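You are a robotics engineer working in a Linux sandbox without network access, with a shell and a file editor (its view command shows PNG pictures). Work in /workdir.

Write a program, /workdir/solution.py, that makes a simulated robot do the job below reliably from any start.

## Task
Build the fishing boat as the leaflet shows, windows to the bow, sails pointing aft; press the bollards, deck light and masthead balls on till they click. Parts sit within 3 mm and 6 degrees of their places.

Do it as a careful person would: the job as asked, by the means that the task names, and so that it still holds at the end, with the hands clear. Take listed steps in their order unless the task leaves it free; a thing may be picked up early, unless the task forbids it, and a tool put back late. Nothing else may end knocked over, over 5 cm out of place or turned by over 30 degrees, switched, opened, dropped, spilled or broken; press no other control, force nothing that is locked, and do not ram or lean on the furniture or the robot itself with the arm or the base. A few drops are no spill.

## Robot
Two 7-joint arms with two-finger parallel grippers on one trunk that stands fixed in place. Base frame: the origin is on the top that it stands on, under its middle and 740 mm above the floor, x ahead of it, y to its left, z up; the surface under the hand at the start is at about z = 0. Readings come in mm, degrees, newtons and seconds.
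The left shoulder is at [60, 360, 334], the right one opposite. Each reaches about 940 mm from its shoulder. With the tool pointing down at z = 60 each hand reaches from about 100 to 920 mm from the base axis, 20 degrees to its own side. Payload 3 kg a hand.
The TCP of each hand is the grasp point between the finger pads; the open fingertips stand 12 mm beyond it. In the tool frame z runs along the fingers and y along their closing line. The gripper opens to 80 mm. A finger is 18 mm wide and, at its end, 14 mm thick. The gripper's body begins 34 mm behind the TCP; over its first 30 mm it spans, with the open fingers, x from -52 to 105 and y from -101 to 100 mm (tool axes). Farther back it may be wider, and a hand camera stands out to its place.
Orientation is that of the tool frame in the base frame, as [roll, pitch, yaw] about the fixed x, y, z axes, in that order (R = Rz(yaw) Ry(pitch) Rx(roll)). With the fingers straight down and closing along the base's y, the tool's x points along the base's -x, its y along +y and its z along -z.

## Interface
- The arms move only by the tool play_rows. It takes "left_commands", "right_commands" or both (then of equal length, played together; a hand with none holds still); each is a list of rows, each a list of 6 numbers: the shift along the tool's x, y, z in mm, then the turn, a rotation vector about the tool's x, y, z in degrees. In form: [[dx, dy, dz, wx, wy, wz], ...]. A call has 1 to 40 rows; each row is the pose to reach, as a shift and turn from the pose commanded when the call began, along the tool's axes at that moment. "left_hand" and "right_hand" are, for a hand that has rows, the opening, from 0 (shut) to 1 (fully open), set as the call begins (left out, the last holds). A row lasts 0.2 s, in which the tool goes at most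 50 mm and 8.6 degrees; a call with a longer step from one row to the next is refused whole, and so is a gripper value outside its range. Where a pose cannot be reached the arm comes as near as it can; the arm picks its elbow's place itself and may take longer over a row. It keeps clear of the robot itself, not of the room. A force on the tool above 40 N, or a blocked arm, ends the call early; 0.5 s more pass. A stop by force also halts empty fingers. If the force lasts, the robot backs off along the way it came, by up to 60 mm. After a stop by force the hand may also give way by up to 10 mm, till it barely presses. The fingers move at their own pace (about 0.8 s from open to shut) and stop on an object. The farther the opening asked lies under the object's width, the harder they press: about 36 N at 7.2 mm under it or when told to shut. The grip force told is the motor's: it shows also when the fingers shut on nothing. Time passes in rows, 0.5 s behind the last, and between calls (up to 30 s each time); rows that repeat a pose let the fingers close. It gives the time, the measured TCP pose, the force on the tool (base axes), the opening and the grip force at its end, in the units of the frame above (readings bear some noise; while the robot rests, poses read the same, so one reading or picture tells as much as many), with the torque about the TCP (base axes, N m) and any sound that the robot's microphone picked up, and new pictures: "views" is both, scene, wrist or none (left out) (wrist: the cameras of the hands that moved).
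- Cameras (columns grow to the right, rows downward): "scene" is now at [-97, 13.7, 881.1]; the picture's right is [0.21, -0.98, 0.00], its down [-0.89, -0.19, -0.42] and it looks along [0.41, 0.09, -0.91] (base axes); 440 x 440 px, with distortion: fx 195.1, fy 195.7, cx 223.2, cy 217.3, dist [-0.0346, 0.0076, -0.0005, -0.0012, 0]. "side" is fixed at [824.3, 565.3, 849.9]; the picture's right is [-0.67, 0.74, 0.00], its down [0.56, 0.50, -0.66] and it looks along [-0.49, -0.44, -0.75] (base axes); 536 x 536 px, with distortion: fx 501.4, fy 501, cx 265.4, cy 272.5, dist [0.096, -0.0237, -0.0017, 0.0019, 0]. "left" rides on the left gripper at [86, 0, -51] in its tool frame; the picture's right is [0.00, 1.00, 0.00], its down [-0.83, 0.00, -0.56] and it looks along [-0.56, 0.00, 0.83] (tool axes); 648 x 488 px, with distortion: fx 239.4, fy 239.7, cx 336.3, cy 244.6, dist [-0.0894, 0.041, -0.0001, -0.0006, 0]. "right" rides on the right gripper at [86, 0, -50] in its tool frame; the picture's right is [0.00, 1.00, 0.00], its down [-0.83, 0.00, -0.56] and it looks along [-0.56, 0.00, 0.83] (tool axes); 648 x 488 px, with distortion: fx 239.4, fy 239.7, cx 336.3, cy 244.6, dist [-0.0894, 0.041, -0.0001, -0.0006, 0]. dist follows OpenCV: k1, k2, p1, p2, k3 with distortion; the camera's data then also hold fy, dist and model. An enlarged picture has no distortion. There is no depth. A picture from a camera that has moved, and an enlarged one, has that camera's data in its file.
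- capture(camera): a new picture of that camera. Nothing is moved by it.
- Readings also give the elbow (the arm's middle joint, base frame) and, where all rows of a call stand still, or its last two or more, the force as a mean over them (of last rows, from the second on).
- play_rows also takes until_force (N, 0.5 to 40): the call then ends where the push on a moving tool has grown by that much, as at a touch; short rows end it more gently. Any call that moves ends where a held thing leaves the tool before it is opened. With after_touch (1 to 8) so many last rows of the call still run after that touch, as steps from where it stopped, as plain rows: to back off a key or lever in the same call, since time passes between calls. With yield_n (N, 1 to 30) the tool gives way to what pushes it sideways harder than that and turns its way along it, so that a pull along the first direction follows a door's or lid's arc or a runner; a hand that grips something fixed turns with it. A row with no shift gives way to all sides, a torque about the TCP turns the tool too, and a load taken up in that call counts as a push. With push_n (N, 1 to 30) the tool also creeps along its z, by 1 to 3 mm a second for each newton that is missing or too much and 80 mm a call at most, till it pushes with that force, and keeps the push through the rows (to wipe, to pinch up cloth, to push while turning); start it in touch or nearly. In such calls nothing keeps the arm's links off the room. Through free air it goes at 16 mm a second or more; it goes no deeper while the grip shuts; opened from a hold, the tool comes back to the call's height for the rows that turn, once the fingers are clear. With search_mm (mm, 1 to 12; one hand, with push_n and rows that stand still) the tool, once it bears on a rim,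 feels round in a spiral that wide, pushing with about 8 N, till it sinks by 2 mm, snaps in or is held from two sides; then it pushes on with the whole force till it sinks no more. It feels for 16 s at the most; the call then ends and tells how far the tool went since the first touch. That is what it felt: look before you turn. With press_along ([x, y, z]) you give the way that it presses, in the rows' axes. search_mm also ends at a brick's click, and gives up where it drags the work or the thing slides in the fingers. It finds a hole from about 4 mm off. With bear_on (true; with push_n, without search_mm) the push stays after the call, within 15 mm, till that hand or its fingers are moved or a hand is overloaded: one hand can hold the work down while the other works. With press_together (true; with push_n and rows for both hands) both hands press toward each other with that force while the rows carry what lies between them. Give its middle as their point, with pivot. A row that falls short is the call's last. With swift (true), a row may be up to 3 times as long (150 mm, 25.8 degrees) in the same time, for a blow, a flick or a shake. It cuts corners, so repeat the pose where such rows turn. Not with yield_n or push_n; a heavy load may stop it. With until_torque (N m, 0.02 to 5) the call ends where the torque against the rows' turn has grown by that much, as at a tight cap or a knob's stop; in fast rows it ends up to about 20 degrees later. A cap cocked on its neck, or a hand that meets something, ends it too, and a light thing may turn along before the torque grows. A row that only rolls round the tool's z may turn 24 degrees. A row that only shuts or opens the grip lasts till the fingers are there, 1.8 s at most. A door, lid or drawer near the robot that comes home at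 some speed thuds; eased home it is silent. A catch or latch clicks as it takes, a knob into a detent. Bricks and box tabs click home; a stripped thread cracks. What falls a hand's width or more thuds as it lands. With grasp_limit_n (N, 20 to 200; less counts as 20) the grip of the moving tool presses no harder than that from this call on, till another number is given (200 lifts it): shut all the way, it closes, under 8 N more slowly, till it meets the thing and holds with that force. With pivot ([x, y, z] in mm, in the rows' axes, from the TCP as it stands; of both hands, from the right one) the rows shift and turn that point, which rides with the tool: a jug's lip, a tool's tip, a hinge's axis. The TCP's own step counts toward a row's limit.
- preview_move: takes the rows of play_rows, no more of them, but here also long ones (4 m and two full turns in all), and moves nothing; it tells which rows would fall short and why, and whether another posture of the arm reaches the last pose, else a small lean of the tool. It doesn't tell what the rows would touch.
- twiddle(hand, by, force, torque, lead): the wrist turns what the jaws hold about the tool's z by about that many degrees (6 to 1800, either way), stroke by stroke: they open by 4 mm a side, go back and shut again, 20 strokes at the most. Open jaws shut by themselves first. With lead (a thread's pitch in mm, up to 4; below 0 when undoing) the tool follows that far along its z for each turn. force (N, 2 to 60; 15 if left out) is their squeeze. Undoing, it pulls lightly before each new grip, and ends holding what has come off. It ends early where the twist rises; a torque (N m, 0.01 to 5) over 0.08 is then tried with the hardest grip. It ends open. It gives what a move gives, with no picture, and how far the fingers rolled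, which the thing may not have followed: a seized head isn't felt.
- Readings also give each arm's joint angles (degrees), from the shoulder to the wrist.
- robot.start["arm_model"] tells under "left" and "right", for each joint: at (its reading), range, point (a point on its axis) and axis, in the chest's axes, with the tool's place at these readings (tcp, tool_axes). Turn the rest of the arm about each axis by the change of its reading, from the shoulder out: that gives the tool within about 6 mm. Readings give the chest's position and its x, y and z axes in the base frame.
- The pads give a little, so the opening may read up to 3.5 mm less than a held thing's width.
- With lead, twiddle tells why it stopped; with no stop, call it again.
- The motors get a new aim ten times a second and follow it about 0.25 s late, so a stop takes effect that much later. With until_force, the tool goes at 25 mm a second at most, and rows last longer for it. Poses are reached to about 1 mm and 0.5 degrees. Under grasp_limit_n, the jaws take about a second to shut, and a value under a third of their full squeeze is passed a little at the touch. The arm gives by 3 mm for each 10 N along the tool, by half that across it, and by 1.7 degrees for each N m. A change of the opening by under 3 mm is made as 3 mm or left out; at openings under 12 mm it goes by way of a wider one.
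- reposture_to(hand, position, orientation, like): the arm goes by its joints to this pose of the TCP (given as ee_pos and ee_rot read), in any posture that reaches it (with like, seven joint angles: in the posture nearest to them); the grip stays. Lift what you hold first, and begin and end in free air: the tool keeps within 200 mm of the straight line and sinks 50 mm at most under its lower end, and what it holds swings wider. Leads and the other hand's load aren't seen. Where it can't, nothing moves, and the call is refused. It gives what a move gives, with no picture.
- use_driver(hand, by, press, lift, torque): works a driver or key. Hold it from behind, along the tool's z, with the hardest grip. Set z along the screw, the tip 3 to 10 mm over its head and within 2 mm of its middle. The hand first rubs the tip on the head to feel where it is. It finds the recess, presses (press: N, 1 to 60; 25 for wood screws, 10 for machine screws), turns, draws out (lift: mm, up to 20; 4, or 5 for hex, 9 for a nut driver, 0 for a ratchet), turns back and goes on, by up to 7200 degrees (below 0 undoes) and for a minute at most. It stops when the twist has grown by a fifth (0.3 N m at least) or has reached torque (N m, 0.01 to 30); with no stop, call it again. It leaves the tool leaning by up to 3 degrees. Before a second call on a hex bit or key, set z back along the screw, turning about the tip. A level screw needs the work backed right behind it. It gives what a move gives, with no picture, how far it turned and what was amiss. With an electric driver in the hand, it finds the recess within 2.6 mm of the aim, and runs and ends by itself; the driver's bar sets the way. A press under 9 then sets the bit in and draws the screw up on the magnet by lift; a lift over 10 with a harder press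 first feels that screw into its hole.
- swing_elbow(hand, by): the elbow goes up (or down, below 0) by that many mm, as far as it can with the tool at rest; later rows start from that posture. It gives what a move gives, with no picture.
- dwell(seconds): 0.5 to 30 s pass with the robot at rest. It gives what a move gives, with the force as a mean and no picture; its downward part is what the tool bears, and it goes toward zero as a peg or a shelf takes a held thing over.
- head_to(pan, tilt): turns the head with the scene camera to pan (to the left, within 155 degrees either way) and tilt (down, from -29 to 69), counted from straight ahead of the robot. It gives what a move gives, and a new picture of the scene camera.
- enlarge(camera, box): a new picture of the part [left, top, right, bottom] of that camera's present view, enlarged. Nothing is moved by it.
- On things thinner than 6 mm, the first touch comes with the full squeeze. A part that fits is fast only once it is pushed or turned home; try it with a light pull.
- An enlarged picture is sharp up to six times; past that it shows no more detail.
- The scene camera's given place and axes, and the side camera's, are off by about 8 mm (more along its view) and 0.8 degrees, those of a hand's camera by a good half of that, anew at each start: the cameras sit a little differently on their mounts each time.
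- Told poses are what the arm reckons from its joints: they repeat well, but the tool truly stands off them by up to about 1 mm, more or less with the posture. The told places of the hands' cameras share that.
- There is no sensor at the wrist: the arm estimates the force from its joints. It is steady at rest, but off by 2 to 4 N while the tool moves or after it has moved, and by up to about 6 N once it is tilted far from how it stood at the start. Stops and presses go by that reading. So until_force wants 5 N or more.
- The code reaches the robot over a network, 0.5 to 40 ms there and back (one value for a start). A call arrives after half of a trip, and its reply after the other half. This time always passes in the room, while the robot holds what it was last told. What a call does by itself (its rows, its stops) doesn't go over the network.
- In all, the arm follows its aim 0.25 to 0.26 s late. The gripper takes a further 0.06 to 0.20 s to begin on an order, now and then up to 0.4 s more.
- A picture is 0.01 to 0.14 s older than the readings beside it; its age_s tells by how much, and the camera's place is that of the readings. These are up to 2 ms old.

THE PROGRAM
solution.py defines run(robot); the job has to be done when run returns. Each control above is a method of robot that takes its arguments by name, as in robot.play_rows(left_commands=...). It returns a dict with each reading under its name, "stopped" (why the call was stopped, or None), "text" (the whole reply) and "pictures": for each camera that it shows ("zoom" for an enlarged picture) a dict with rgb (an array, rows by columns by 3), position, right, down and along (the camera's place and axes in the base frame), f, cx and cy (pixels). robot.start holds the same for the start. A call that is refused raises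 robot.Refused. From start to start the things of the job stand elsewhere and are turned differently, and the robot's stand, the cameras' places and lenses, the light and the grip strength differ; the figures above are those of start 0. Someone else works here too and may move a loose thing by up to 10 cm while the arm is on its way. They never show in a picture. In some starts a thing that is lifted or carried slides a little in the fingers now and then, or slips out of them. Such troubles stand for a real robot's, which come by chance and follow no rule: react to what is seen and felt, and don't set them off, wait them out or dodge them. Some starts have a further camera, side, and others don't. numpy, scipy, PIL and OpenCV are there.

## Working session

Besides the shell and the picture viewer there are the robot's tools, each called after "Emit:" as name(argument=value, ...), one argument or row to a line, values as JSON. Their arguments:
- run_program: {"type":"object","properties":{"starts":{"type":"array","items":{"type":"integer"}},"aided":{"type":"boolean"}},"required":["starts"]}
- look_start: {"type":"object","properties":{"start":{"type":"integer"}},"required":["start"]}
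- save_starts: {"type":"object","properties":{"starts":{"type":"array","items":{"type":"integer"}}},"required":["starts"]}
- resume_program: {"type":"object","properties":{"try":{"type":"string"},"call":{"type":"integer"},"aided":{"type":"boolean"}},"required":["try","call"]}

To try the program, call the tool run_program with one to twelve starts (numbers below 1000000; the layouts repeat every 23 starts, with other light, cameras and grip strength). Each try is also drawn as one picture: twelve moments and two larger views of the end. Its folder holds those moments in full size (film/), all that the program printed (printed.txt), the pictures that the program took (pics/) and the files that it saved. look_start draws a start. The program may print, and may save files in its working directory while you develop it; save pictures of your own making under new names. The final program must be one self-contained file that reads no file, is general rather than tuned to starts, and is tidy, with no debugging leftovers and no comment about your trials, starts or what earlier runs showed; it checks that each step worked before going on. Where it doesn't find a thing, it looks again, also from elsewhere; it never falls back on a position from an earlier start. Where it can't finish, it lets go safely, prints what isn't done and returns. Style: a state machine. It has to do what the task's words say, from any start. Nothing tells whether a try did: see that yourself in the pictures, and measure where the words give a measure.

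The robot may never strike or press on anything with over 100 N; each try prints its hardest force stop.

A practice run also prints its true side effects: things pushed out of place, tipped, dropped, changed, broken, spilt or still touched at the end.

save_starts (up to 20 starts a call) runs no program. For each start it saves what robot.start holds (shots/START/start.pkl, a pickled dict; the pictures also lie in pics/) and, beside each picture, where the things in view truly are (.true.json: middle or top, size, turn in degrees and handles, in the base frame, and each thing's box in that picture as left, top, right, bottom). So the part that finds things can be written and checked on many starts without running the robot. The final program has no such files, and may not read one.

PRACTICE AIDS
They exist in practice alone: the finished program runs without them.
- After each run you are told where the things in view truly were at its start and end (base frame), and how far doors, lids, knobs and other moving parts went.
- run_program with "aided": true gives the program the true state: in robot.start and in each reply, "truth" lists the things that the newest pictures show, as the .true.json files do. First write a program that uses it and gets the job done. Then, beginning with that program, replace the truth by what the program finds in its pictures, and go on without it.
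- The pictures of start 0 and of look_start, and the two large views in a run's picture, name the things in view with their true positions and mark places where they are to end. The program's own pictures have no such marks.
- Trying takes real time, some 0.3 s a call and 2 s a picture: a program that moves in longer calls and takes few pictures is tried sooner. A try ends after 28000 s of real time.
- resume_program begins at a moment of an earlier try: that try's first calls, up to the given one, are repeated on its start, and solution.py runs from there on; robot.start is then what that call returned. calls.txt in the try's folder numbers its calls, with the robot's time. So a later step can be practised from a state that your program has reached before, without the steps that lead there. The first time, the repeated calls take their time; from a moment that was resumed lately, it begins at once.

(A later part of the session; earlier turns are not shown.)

View /workdir/v/m1.png

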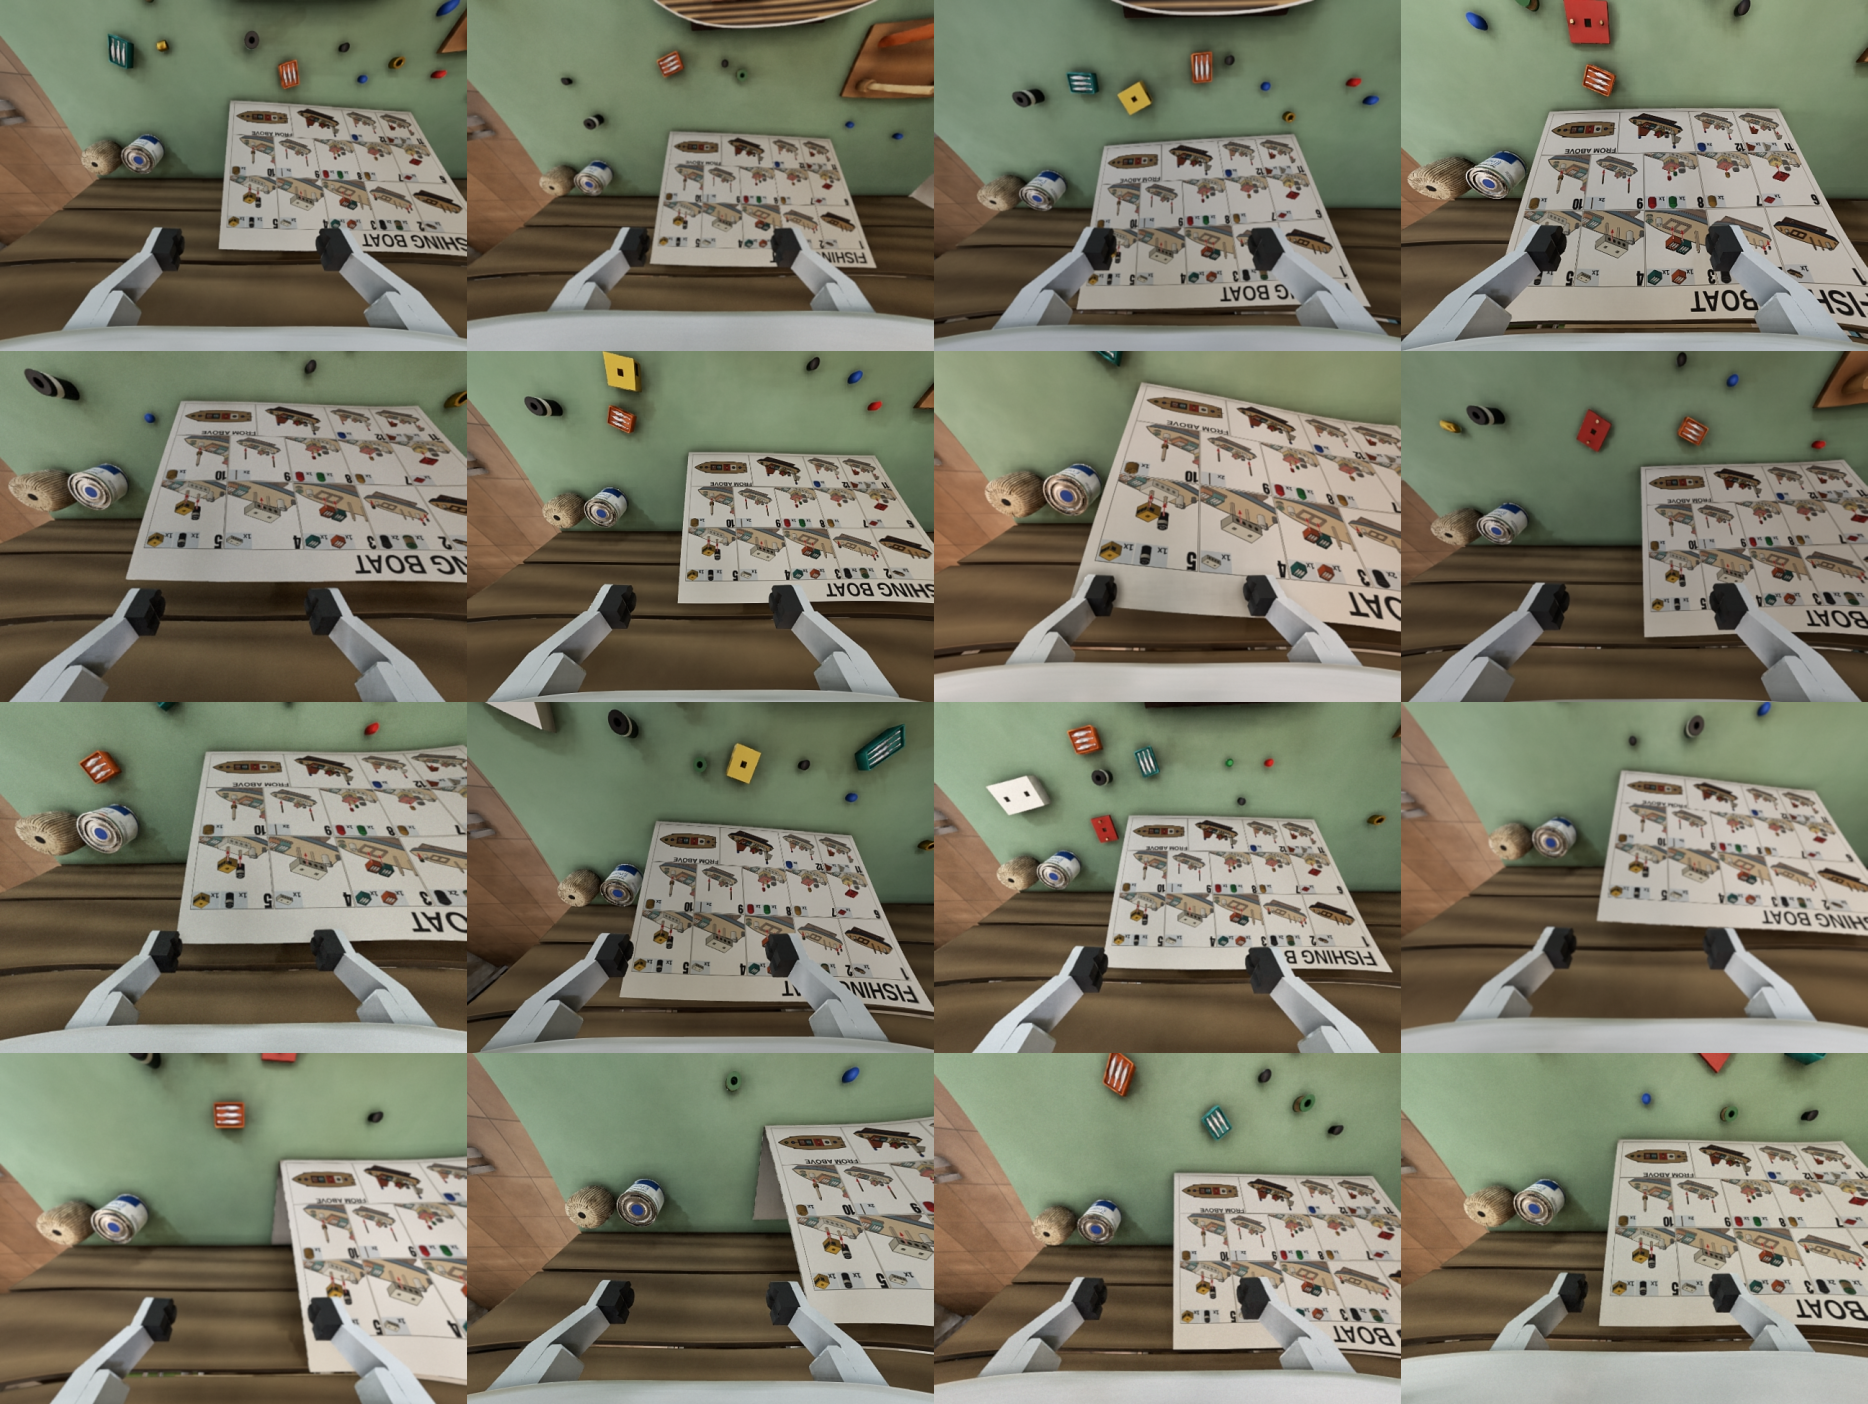

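```bash
cd /workdir/dev; cat > t5.py <<'E'
from geo import *
import pickle
np.set_printoptions(precision=1,suppress=True)
for s in range(23):
    d=pickle.load(open(f'/workdir/shots/{s}/start.pkl','rb'))
    o=[]
    for h in('left','right'):
        v=View(d['pictures'][h]); T=frame(d[h+'_ee_pos'],rotation=Rotation.from_euler('xyz',d[h+'_ee_rot'],degrees=True).as_matrix())
        M=inverse(T)@v.told; o+=[M[:3,3],round(np.degrees(np.arctan2(-M[0,2],M[2,2])),1),round(v.focal[0]),v.size,np.array(d[h+'_ee_pos']).round()]
    v=View(d['pictures']['scene'])
    print(s,*o,v.told[:3,3],round(v.focal[0]),v.size,d['head pan, tilt'],'side' in d['pictures'])
print(d.keys())
E
python3 t5.py; cd ..; python3 mont.py v/m1.png 3 1 runs/004_start0/leaf.png runs/005_start0/cal_0_0.png shots/11/pics/*right.png runs/004_start0/side0.png shots/7/pics/*left.png shots/8/pics/*left.png
```

```text
0 [ 88.7  -1.4 -51.4] 34.2 239 [648 488] [422. 558. 345.] [ 86.4  -0.7 -50.5] 34.2 239 [648 488] [484.  24. 332.] [-97.   13.7 881.1] 195 [440 440] [12.3, 65.4] True
1 [ 89.9  -1.5 -49.9] 34.1 239 [648 488] [444. 504. 370.] [ 86.7  -0.8 -50.5] 34.1 239 [648 488] [557. -55. 356.] [-97.1   6.  880. ] 208 [440 440] [5.4, 66.4] True
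2 [ 88.4  -1.1 -51.2] 34.1 239 [648 488] [447. 501. 348.] [ 86.6  -0.8 -50.6] 34.1 239 [648 488] [484.  27. 368.] [-95.    9.2 882. ] 182 [440 440] [8.0, 64.6] True
3 [ 88.3  -1.4 -51.3] 34.3 239 [648 488] [431. 515. 357.] [ 86.7  -1.1 -50.3] 34.2 239 [648 488] [484.  30. 306.] [-99.2  10.7 878.9] 188 [440 440] [9.9, 67.4] True
4 [ 88.4  -1.1 -51.3] 34.3 239 [648 488] [454. 302. 365.] [ 86.9  -0.7 -50.7] 34.2 239 [648 488] [ 549. -109.  275.] [-98.7   1.3 878.5] 201 [440 440] [1.2, 67.7] True
5 [ 88.1  -1.  -51.1] 34.2 239 [648 488] [444. 499. 377.] [ 86.5  -0.8 -50.5] 34.2 239 [648 488] [626. -20. 323.] [-87.4  14.  889.5] 224 [440 440] [10.9, 58.4] True
6 [ 90.5  -1.1 -49.9] 34.2 239 [648 488] [446. 435. 349.] [ 86.6  -0.8 -50.5] 34.2 239 [648 488] [556. -60. 354.] [-92.8   6.4 883.6] 203 [440 440] [5.5, 63.2] True
7 [ 88.1  -1.2 -51.5] 34.2 239 [648 488] [458. 290. 353.] [ 86.9  -0.4 -50.4] 34.3 239 [648 488] [ 632. -164.  274.] [-96.8   4.3 880.1] 216 [440 440] [3.9, 66.3] True
8 [ 88.3  -1.5 -51.1] 34.2 239 [648 488] [457. 481. 377.] [ 86.7  -0.8 -50.3] 34.1 239 [648 488] [532.  23. 322.] [-98.1   4.6 879.2] 197 [440 440] [4.3, 67.1] True
9 [ 88.4  -1.3 -51.2] 34.3 239 [648 488] [420. 370. 342.] [ 86.8  -0.4 -50.5] 34.3 239 [648 488] [649. -49. 304.] [-97.2   6.4 880. ] 219 [440 440] [5.8, 66.4] True
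10 [ 88.5  -0.9 -51.2] 34.4 239 [648 488] [607. 162. 345.] [ 86.7  -1.  -50.6] 34.3 239 [648 488] [ 509. -305.  306.] [-98.  -13.8 880.2] 176 [440 440] [-12.6, 66.2] True
11 [ 88.2  -1.2 -51.4] 34.2 239 [648 488] [430. 516. 330.] [ 86.8  -0.7 -50.6] 34.2 239 [648 488] [485.  -7. 351.] [-94.2  11.2 882.8] 180 [440 440] [9.6, 63.9] True
12 [ 88.4  -1.4 -51.2] 34.2 239 [648 488] [599. 307. 362.] [ 86.6  -0.8 -50.5] 34.2 239 [648 488] [ 605. -203.  355.] [-97.7   1.4 879.3] 218 [440 440] [1.3, 67.0] True
13 [ 88.3  -1.4 -51.5] 34.2 239 [648 488] [499. 241. 362.] [ 86.7  -0.5 -50.2] 34.2 239 [648 488] [ 586. -166.  278.] [-95.2  -4.2 881.4] 194 [440 440] [-3.7, 65.1] True
14 [ 88.5  -1.2 -51.1] 34.2 239 [648 488] [563. 367. 276.] [ 86.8  -0.7 -50.4] 34.2 239 [648 488] [ 598. -173.  295.] [-99.4  14.3 879.3] 208 [440 440] [13.3, 67.0] True
15 [ 88.4  -1.4 -51.3] 34.2 239 [648 488] [508. 312. 296.] [ 86.6  -0.9 -50.8] 34.2 239 [648 488] [ 546. -139.  302.] [-96.1   9.9 881.1] 197 [440 440] [8.7, 65.4] True
16 [ 88.4  -1.2 -51.3] 34.2 239 [648 488] [466. 322. 308.] [ 86.5  -0.8 -50.5] 34.2 239 [648 488] [ 603. -188.  296.] [-94.3  -0.9 882. ] 204 [440 440] [-0.8, 64.6] True
17 [ 88.3  -1.3 -51.2] 34.2 239 [648 488] [461. 300. 360.] [ 86.4  -0.7 -50.7] 34.1 239 [648 488] [ 527. -161.  358.] [-92.3   5.1 883.9] 219 [440 440] [4.3, 63.0] True
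18 [ 88.5  -1.2 -51.5] 34.2 239 [648 488] [436. 450. 346.] [ 86.6  -0.9 -50.3] 34.2 239 [648 488] [563.  50. 330.] [-94.1  -0.4 882.1] 176 [440 440] [-0.3, 64.5] True
19 [ 88.2  -1.5 -51.2] 34.2 239 [648 488] [591. 366. 360.] [ 86.5  -0.7 -50.2] 34.2 239 [648 488] [598. -41. 307.] [-91.6  -4.5 884.4] 196 [440 440] [-3.8, 62.6] True
20 [ 88.3  -1.  -51.3] 34.1 239 [648 488] [614. 326. 311.] [ 86.8  -0.7 -50.3] 34.2 239 [648 488] [ 577. -191.  296.] [-97.2  -9.1 880.2] 212 [440 440] [-8.3, 66.2] True
21 [ 88.3  -1.5 -51.3] 34.1 239 [648 488] [502. 321. 322.] [ 86.7  -0.6 -50.4] 34.1 239 [648 488] [570. -88. 286.] [-94.2   1.7 882.1] 212 [440 440] [1.5, 64.5] True
22 [ 88.1  -1.1 -51.4] 34.1 239 [648 488] [630.  94. 285.] [ 86.8  -1.  -50.5] 34.2 239 [648 488] [ 540. -290.  282.] [-98.4 -17.5 880.7] 199 [440 440] [-15.9, 65.7] True
dict_keys(['stopped', 'text', 'time', 'left_ee_pos', 'left_ee_rot', 'left_ft_force', 'left_torque', 'left_grip_width', 'left_grip_force', 'left_joint angles', 'left_elbow', 'right_ee_pos', 'right_ee_rot', 'right_ft_force', 'right_torque', 'right_grip_width', 'right_grip_force', 'right_joint angles', 'right_elbow', 'chest position', 'chest axes', 'head pan, tilt', 'pictures', 'arm_model'])
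```

View /workdir/v/m1.png

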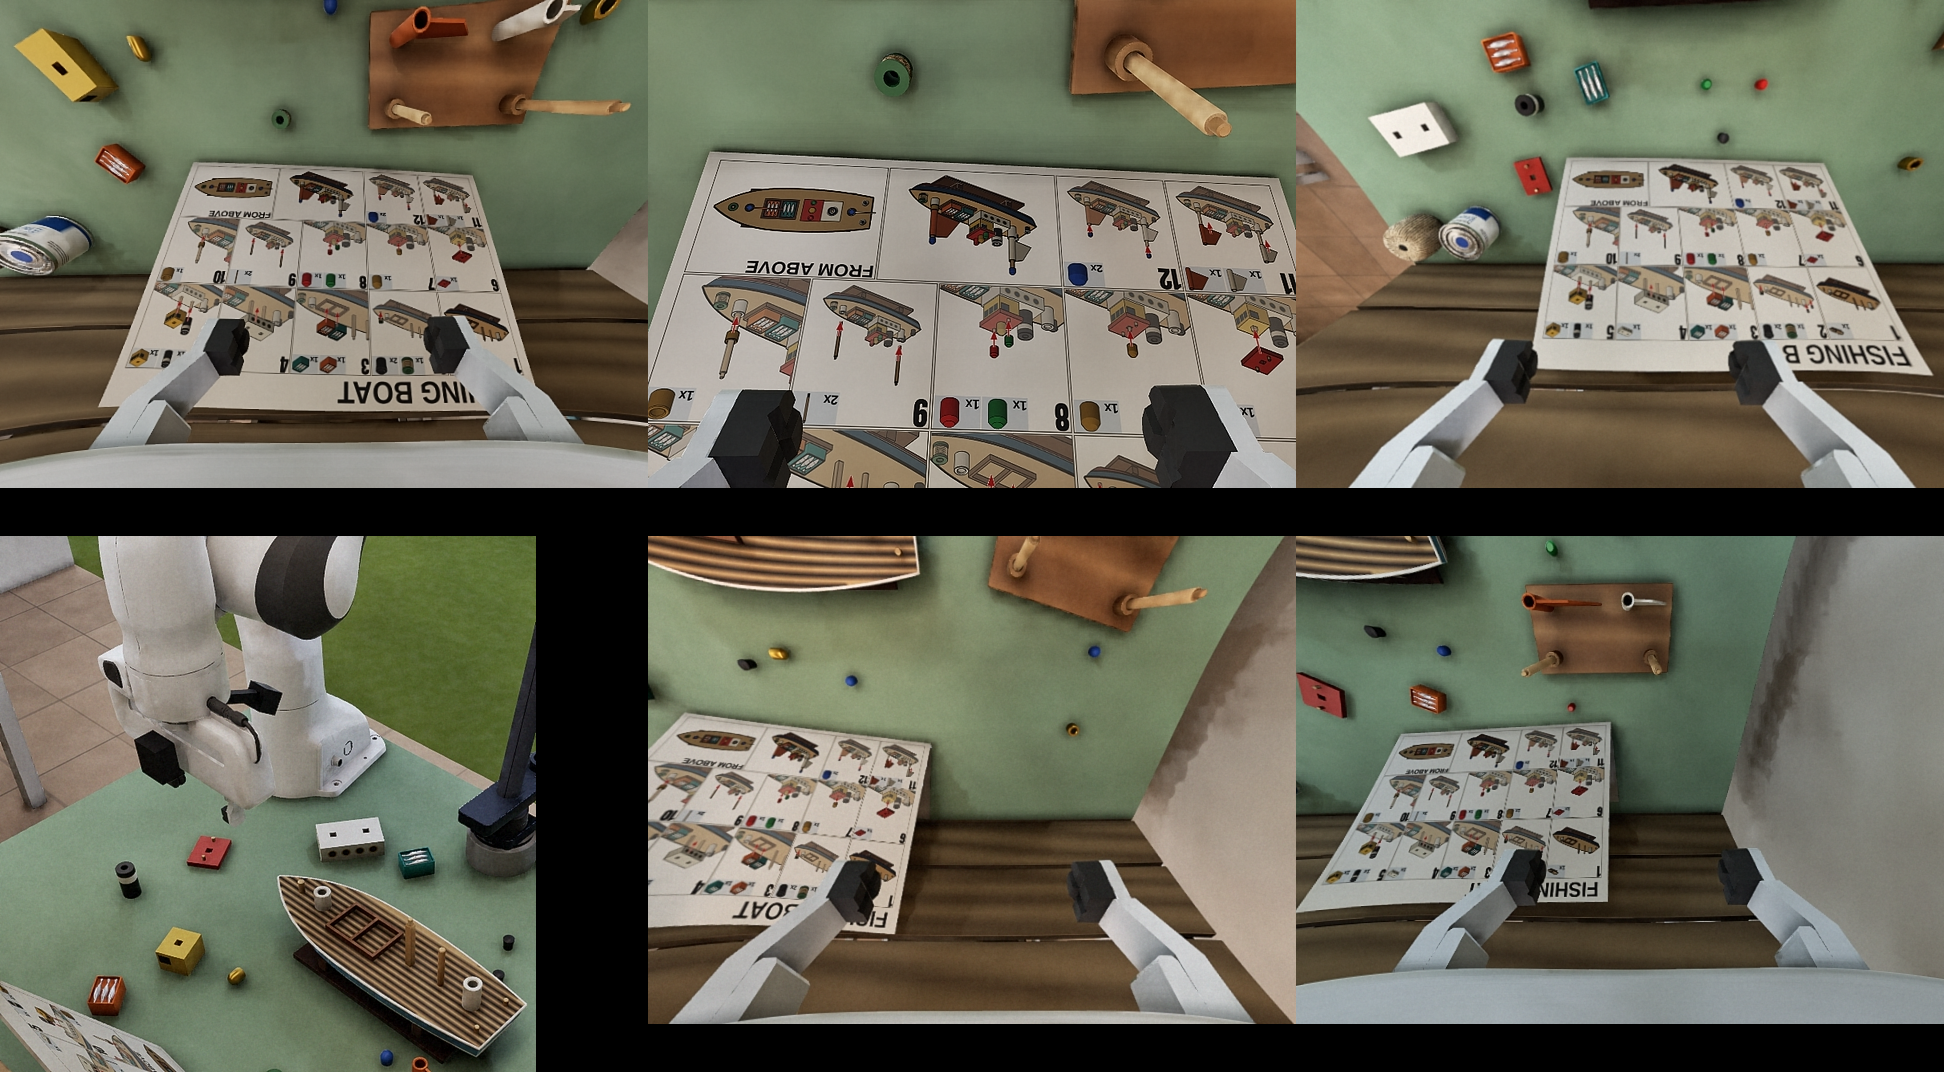

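```bash
cd /workdir; python3 - <<'E'
s=open('src/b_vision.py').read()
s=s.replace('''    def within(self, pixels, border=0):''','''    def rays(self, pixels):
        """Base-frame directions of pixels."""
        seen = flat = (np.asarray(pixels, float) - self.centre) / self.focal
        for _ in range(8):
            flat = seen / self._bulge(flat)
        return np.concatenate([flat, np.ones_like(flat[..., :1])], -1) @ self.pose[:3, :3].T

    def ground(self, pixels, z=0.0):
        """Where the rays through the pixels come down to the height z; far away where they don't."""
        rays = self.rays(pixels)
        return self.pose[:3, 3] + rays * (z - self.pose[2, 3]) / np.minimum(rays[..., 2:], -1e-3)

    def within(self, pixels, border=0):''')
s=s.replace('''        if self.dist.any():
            r2 = np.minimum(np.sum(flat ** 2, -1, keepdims=True), 4.0)
            flat = flat * (1 + self.dist[0] * r2 + self.dist[1] * r2 ** 2 + self.dist[4] * r2 ** 3)
        return flat * self.focal + self.centre
''','''        return flat * self._bulge(flat) * self.focal + self.centre

    def _bulge(self, flat):
        r2 = np.minimum(np.sum(flat ** 2, -1, keepdims=True), 5.0)
        return 1 + r2 * (self.dist[0] + r2 * (self.dist[1] + r2 * self.dist[4]))
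''')
open('src/b_vision.py','w').write(s)
E
cd dev; cat > t6.py <<'E'
from geo import *
import glob,pickle
np.set_printoptions(precision=2,suppress=True)
for f in sorted(glob.glob('../runs/008_start0/[lr]*.pkl')):
    d=load(f[:-4]); M=inverse(frame(d['p'],rotation=d['R']))@View(d).told; print(f[-8:],M[:3,3],spin_of(M))
v=V('../runs/004_start0/leaf'); a,b=v.ground([[193,162],[472,176]],1); print(a,b,np.linalg.norm(a-b))
u=unit(b-a); n=np.cross(u,UP)
for px in ([100,406],[541,410]):
    r=v.rays(px); o=v.pose[:3,3]; e=a if px[0]<300 else b
    t=((e-o)@u)/(r@u); P=o+t*r; print(P,(P-e)@n)
print('fence',v.ground([[20,285],[570,268]]),'wall',v.ground([[590,268],[646,205]]))
v=View(pickle.load(open('../shots/11/start.pkl','rb'))['pictures']['right']); a,b=v.ground([[1567-1296,158],[1823-1296,163]],1); print(a,b,np.linalg.norm(a-b))
u=unit(b-a); n=np.cross(u,UP)
for px in ([1535-1296,368],[1931-1296,374]):
    r=v.rays(px); o=v.pose[:3,3]; e=a if px[0]<300 else b
    t=((e-o)@u)/(r@u); P=o+t*r; print(P,(P-e)@n)
v=V('../runs/004_start0/leaf'); print(v.ground([[85,228],[70,218]]))
E
python3 t6.py; cd ..; python3 mont.py v/m1.png 4 0.85 $(for s in 0 1 2 3 4 5 6 7 8 9 10 11 12 13 14 15; do ls shots/$s/pics/*side.png 2>/dev/null; done | head -12)
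```

```text
0/l0.pkl [ 88.2   -1.59 -51.41] [-26.84 -26.74  87.07]
/l0b.pkl [ 88.3   -1.65 -51.33] [-26.86 -26.74  87.04]
/l0z.pkl [ 88.3   -1.65 -51.33] [-26.85 -26.74  87.06]
0/l1.pkl [ 87.81  -0.95 -51.3 ] [-26.75 -26.74  87.14]
/l1b.pkl [ 87.69  -0.99 -51.23] [-26.75 -26.72  87.14]
0/l2.pkl [ 88.06  -0.92 -51.24] [-26.79 -26.79  87.06]
/l2b.pkl [ 88.06  -0.92 -51.24] [-26.79 -26.79  87.07]
0/l3.pkl [ 88.06  -0.92 -51.24] [-26.8  -26.79  87.06]
/l3b.pkl [ 88.06  -0.92 -51.24] [-26.79 -26.79  87.06]
0/l4.pkl [ 88.51  -1.1  -51.39] [-26.73 -26.75  87.11]
0/r0.pkl [ 86.69  -0.61 -50.65] [-26.77 -26.73  87.11]
/r0z.pkl [ 86.79  -0.51 -50.65] [-26.77 -26.75  87.14]
0/r1.pkl [ 86.44  -0.93 -50.37] [-26.82 -26.73  87.03]
/r1z.pkl [ 86.45  -1.07 -50.37] [-26.83 -26.7   87.02]
[540.26 -81.32   1.  ] [568.46 343.71   1.  ] 425.9639565926823
[694.2  -91.54 262.42] 154.2839018663305
[720.34 333.63 261.86] 152.2131587721932
fence [[ 782.27 -523.27    0.  ]
 [ 760.33  610.42    0.  ]] wall [[761.04 651.24   0.  ]
 [623.02 652.63   0.  ]]
[ 499.04 -113.91    1.  ] [503.34 320.1    1.  ] 434.0316589580058
[ 658.17 -115.49  265.34] 159.1395002540526
[658.88 318.56 270.12] 155.54695414324766
[[ 649.71 -318.26    0.  ]
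 [ 629.63 -330.63    0.  ]]
```

View /workdir/v/m1.png

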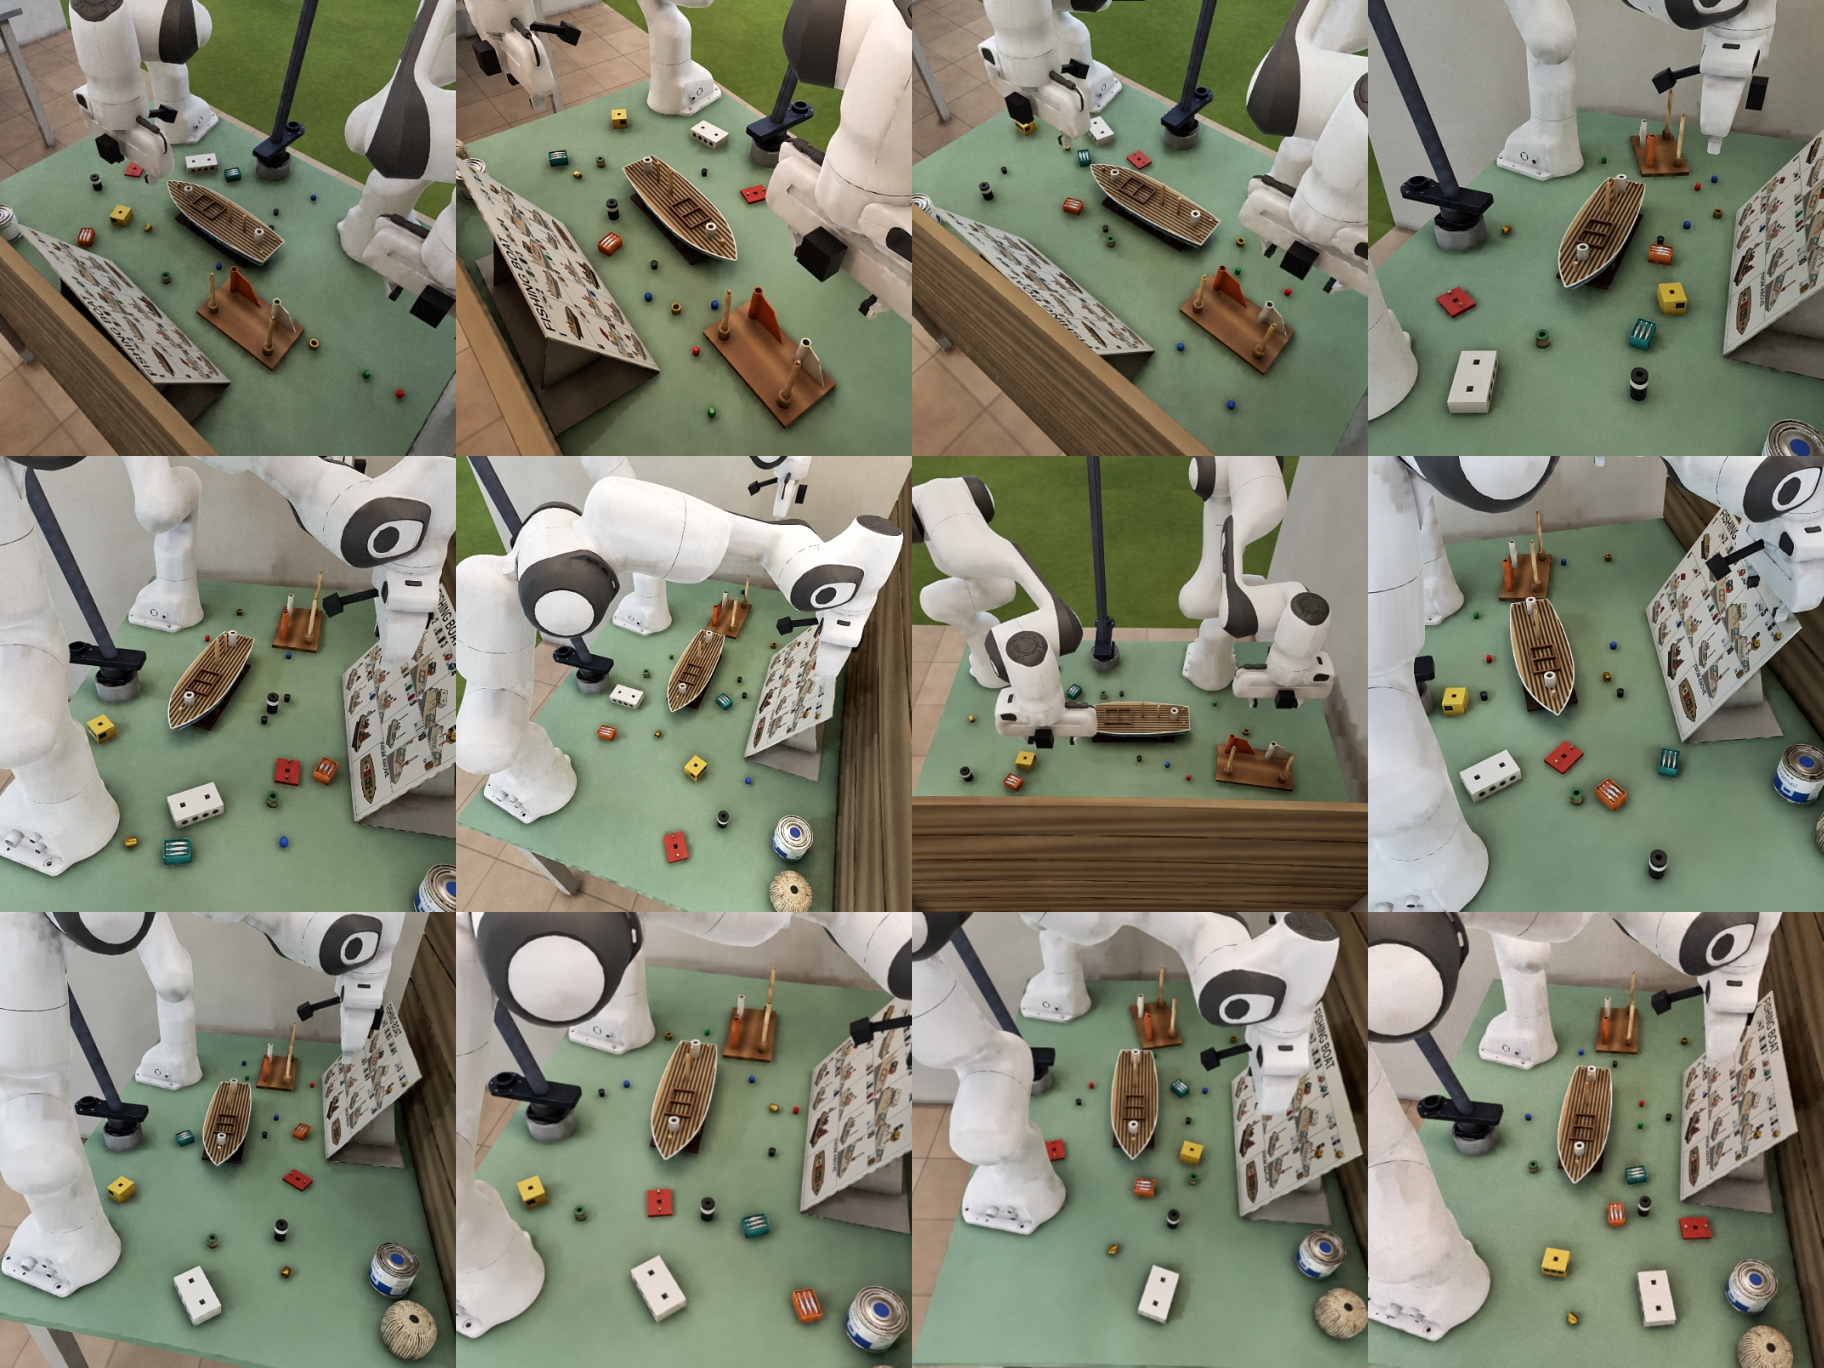

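```bash
cd /workdir; df -h . | tail -1; du -sh runs/*; ls runs/008_start0/pics | head -8; head -c 1200 runs/008_start0/calls.txt; cat runs/008_start0/pics/$(ls runs/008_start0/pics | grep json | sed -n 8p); ls pics | head; python3 -c "import scipy,numpy,cv2,sys;print(scipy.__version__,numpy.__version__,cv2.__version__,sys.version)"; python3 -c "
import pickle;d=pickle.load(open('shots/0/start.pkl','rb'));print(d['arm_model']);print({k:(v if k!='rgb' else 0) for k,v in d['pictures']['left'].items()})"
```

```text
/dev/vda        252G  1.7G   80G   3% /
9.2M	runs/003_start0
37M	runs/004_start0
59M	runs/005_start0
33M	runs/006_start0
11M	runs/007_start0
25M	runs/008_start0
000_left.json
000_left.png
000_right.json
000_right.png
000_scene.json
000_scene.png
000_side.json
000_side.png
1 1.5 s reposture_to
2 3.4 s reposture_to
3 3.5 s capture
4 3.5 s enlarge
5 7.3 s reposture_to
6 7.4 s capture
7 7.5 s enlarge
8 7.5 s capture
9 9.2 s reposture_to
10 9.2 s capture
11 9.3 s enlarge
12 13.2 s reposture_to
13 16.2 s reposture_to
14 16.2 s capture
15 16.3 s enlarge
16 16.4 s enlarge
17 18.1 s reposture_to
18 18.1 s capture
19 18.2 s enlarge
20 21.3 s reposture_to
21 23.5 s reposture_to
22 23.5 s capture
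23 23.6 s enlarge
24 23.6 s enlarge
25 25.2 s dwell
26 29.7 s reposture_to
27 29.7 s capture
28 29.8 s enlarge
29 32.1 s reposture_to
30 32.2 s capture
31 32.2 s enlarge
32 35.3 s reposture_to
33 38.0 s reposture_to
34 38.7 s reposture_to
35 39.6 s reposture_to
36 40.9 s reposture_to
37 46.4 s reposture_to
38 46.4 s enlarge
39 48.0 s play_rows
40 48.0 s enlarge
41 49.6 s play_rows
42 49.6 s enlarge
43 51.0 s play_rows
44 51.0 s enlarge
{"position": [386.2, -99.5, 300.9], "right": [-0.0009, -1.0, 0.0022], "down": [-0.8285, 0.002, 0.5601], "along": [-0.5601, -0.0013, -0.8285], "f": 568.0, "cx": 469.8, "cy": -39.1, "age_s": 0.05}1.16.1 2.3.5 4.12.0 3.13.15 (main, Aug  5 2026, 12:25:43) [GCC 15.3.0]
{'left': {'at': [-27.95, -24.37, -0.67, 141.83, -0.32, 62.48, -28.36], 'range': [[-164.0, 164.0], [-99.0, 99.0], [-164.0, 164.0], [6.0, 174.0], [-164.0, 164.0], [-33.0, 179.0], [-209.0, 119.0]], 'point': [[60.0, 360.0, 0.0], [60.0, 360.0, 0.0], [-55.2, 298.9, 287.9], [10.7, 335.0, 321.9], [343.7, 515.6, 218.1], [343.7, 515.6, 218.1], [421.2, 557.5, 111.2]], 'axis': [[0.0, 0.0, -1.0], [-0.4687, 0.8834, 0.0], [0.3645, 0.1934, -0.9109], [-0.478, 0.8783, -0.0048], [-0.7805, -0.4222, 0.4611], [-0.4758, 0.8796, 0.0001], [-0.0009, -0.0006, 1.0]], 'slides': [False, False, False, False, False, False, False], 'tcp': [421.3, 557.6, 11.2], 'tool_axes': [[-1.0, -0.0008, -0.0009], [-0.0008, 1.0, 0.0006], [0.0009, 0.0006, -1.0]]}, 'right': {'at': [37.54, 4.24, 4.72, 113.26, -0.38, 62.55, 42.39], 'range': [[-164.0, 164.0], [-99.0, 99.0], [-164.0, 164.0], [6.0, 174.0], [-164.0, 164.0], [-33.0, 179.0], [-209.0, 119.0]], 'point': [[60.0, -360.0, 0.0], [60.0, -360.0, 0.0], [78.5, -345.8, 315.2], [139.4, -290.4, 309.1], [419.4, -35.4, 205.1], [419.4, -35.4, 205.1], [484.3, 24.0, 98.1]], 'axis': [[0.0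, 0.0, 1.0], [-0.6093, 0.7929, 0.0], [0.0586, 0.045, 0.9973], [-0.6723, 0.7403, 0.0061], [0.6549, 0.5985, -0.4614], [-0.6745, 0.7382, 0.0002], [-0.0004, -0.0002, -1.0]], 'slides': [False, False, False, False, False, False, False], 'tcp': [484.2, 24.0, -1.9], 'tool_axes': [[-1.0, -0.0005, 0.0004], [-0.0005, 1.0, -0.0002], [-0.0004, -0.0002, -1.0]]}}
{'position': array([332.7, 556.2, 396.4]), 'right': array([-9.e-04,  1.e+00,  8.e-04]), 'down': array([8.260e-01, 4.000e-04, 5.636e-01]), 'along': array([ 0.5636,  0.0011, -0.826 ]), 'f': 239.4, 'cx': 336.3, 'cy': 244.6, 'fy': 239.7, 'dist': array([-0.0894,  0.041 , -0.0001, -0.0006,  0.    ]), 'model': 'radial', 'age_s': 0.048, 'rgb': 0}
```

```bash
cd /workdir; cat > src/head.py <<'E'
"""Builds the toy fishing boat with two arms.

Every part is a small solid model. The hand cameras find the parts by colour, and measure them by fitting the
models' edges to the pictures. A planner picks hand, grip and postures that keep clear of everything seen. A state
machine (Builder) takes the parts in the leaflet's order and checks each one before it goes on.
Units: mm, degrees, newtons. Poses are 4x4 matrices in the robot's base frame.
"""

import enum
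import functools
import itertools
import math
from dataclasses import dataclass, field

import cv2
import numpy as np
from scipy import ndimage
from scipy.sparse.csgraph import dijkstra
from scipy.spatial import cKDTree
from scipy.spatial.transform import Rotation
E
python3 - <<'E'
s=open('src/a_geometry.py').read()
i=s.index('def circle(')
geo=s[:i].rstrip()+'\n'
open('src/a_geometry.py','w').write(geo)
open('src/b_shapes.py','w').write('''
# ---------------------------------------------------------------- solid models


def circle(radius, z, x=0.0, y=0.0, count=32):
    angle = np.arange(count) * 2 * math.pi / count
    return np.c_[x + radius * np.cos(angle), y + radius * np.sin(angle), np.full(count, float(z))]


def rectangle(length, width, z, x=0.0, y=0.0):
    return np.array([[x + a * length / 2, y + b * width / 2, z] for a, b in ((1, 1), (-1, 1), (-1, -1), (1, -1))])


def lathe(profile, x=0.0, y=0.0):
    """A convex solid of revolution, as a stack of rings, from (radius, z) pairs."""
    return np.array([circle(radius, z, x, y) for radius, z in profile])


def block(length, width, bottom, top, x=0.0, y=0.0):
    return np.array([rectangle(length, width, bottom, x, y), rectangle(length, width, top, x, y)])


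def prism(polygon, bottom, top):
    """An upright solid over a convex polygon of (x, y) corners."""
    return np.array([[[x, y, z] for x, y in polygon] for z in (bottom, top)], float)


def plate(polygon, near, far):
    """A solid between two values of y, over a convex polygon of (x, z) corners."""
    return prism(polygon, near, far)[..., [0, 2, 1]]


class Shape:
    """Convex solids, each a stack of rings, and closed lines (marks) drawn on them.

    Cameras look for the edges of the solids and for the marks; `plain` solids only hide things and take up room.
    """

    def __init__(self, solids=(), marks=(), plain=(), step=1.0, grain=2.5):
        self.solids = [*solids, *plain]
        self.grain = grain
        self.corners = np.concatenate([rings.reshape(-1, 3) for rings in self.solids])
        self.low, self.high = self.corners.min(0), self.corners.max(0)
        self.middle, self.radius = (self.low + self.high) / 2, np.linalg.norm(self.high - self.low) / 2
        self.planes = []
        edges = [self._add_solid(rings) for rings in self.solids][:len(solids)]
        edges += [(line, np.roll(line, -1, 0), 0 * line, 0 * line) for line in marks]
        if edges:
            start, end, face_a, face_b = (np.concatenate(column) for column in zip(*edges))
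            count = self.samples(np.linalg.norm(end - start, axis=1), step)
            edge = np.repeat(np.arange(len(start)), count)
            along = np.concatenate([(np.arange(n) + 0.5) / n for n in count])
            self.points = start[edge] + along[:, None] * (end - start)[edge]
            self.tangents = unit(end - start)[edge]
            self.face_a, self.face_b = face_a[edge], face_b[edge]
            self.crease = np.sum(self.face_a * self.face_b, 1) < math.cos(math.radians(40))

    @staticmethod
    def samples(lengths, step):
        return np.maximum(1, np.round(lengths / step)).astype(int)

    def _add_solid(self, rings):
        """Notes the solid's bounding planes; returns its edges, with the normals of the two faces at each."""
        ahead = np.roll(rings, -1, 1)
        middle = rings.mean((0, 1))
        sides = unit(np.cross(ahead[1:] - rings[:-1], rings[1:] - ahead[:-1]))
        sides *= np.sign(np.sum(sides * (rings[1:] - middle), -1, keepdims=True))
        cap = unit(np.cross(rings[0] - rings[0].mean(0), ahead[0] - rings[0].mean(0)).sum(0))
        cap = np.tile(cap * np.sign(cap @ (rings[-1, 0] - rings[0, 0])), (1, rings.shape[1], 1))
        normals = np.concatenate([sides.reshape(-1, 3), -cap[0, :1], cap[0, :1]])
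        corners = rings.reshape(-1, 3)
        radius = np.linalg.norm(corners - middle, axis=1).max()
        self.planes.append((normals, (corners @ normals.T).max(0), middle, radius))
        faces = np.concatenate([-cap, sides, cap])
        pairs = ((rings, rings[:-1]), (ahead, rings[1:]), (faces[:-1], np.roll(sides, 1, 1)), (faces[1:], sides))
        return [np.concatenate([a.reshape(-1, 3), b.reshape(-1, 3)]) for a, b in pairs]

    def outline(self, eye):
        """Indices of the edge points that are a rim or a crease from this eye (in the shape's axes)."""
        rays = eye - self.points
        a, b = np.sum(rays * self.face_a, 1), np.sum(rays * self.face_b, 1)
        return np.flatnonzero((a * b < 0) | (self.crease & (a >= 0) & (b >= 0)))

    def hides(self, eye, points, margin=-0.15):
        """Which points lie behind or inside the shape, grown by the margin."""
        hidden = np.zeros(len(points), bool)
        rays = eye - points
        directions = unit(rays)
        for normals, offsets, middle, radius in self.planes:
            along = directions @ (eye - middle)
            near = np.flatnonzero((np.sum((eye - middle) ** 2) - along ** 2 < (radius + abs(margin)) ** 2) & ~hidden)
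            if len(near):
                rate = rays[near] @ normals.T
                rate[np.abs(rate) < 1e-9] = 1e-9
                reach = (offsets + margin - points[near] @ normals.T) / rate
                enters = np.where(rate < 0, reach, 0).max(1).clip(0)
                hidden[near] = enters < np.where(rate > 0, reach, 1).min(1)
        return hidden

    def surface(self, spacing):
        """Points about that far apart on all faces."""
        found = []
        for rings in self.solids:
            ends = [np.tile(ring.mean(0), (1, len(ring), 1)) for ring in rings[[0, -1]]]
            stack = np.concatenate([ends[0], rings, ends[1]])
            for a, b in itertools.pairwise(stack):
                strips = np.linspace(a, b, 2 + int(np.linalg.norm(a - b, axis=1).max() / spacing))
                ahead = np.roll(strips, -1, 1)
                found.append(np.linspace(strips, ahead, 2 + int(np.abs(strips - ahead).max() / spacing)).reshape(-1, 3))
        found = np.concatenate(found)
        return found[np.unique(np.round(found / (0.7 * spacing)), axis=0, return_index=True)[1]]

    @functools.cached_property
    def _tree(self):
        return cKDTree(self.surface(self.grain))

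    def distance(self, points, reach):
        """From each point to the surface; infinite where that is beyond the point's reach."""
        out = np.full(len(points), np.inf)
        near = np.sum(np.maximum(np.abs(points - self.middle) - (self.high - self.middle), 0) ** 2, 1) < reach ** 2
        if near.any():
            out[near] = self._tree.query(points[near], distance_upper_bound=reach[near].max())[0]
        return out
''')
E
git init -q . 2>/dev/null; mv src/b_vision.py src/c_vision.py; mv src/d_arm.py src/e_arm.py
sed -i "s/'a_geometry','b_vision'/'a_geometry','b_shapes','c_vision'/" dev/geo.py
cat > dev/t7.py <<'E'
from geo import *
R='/workdir/runs/008_start0/'
# triangulate finger corners from the four openings (finger moves along y)
np.set_printoptions(precision=2,suppress=True)
mont([cv2.resize(cv2.imread(R+n+'.png')[60:330,u:u+220],None,fx=4,fy=4,interpolation=cv2.INTER_CUBIC) for n,u in (('f40',20),('f15',120))],'/workdir/v/a.png',2)
E
cd dev; python3 t7.py
```

```text
(no output)
```

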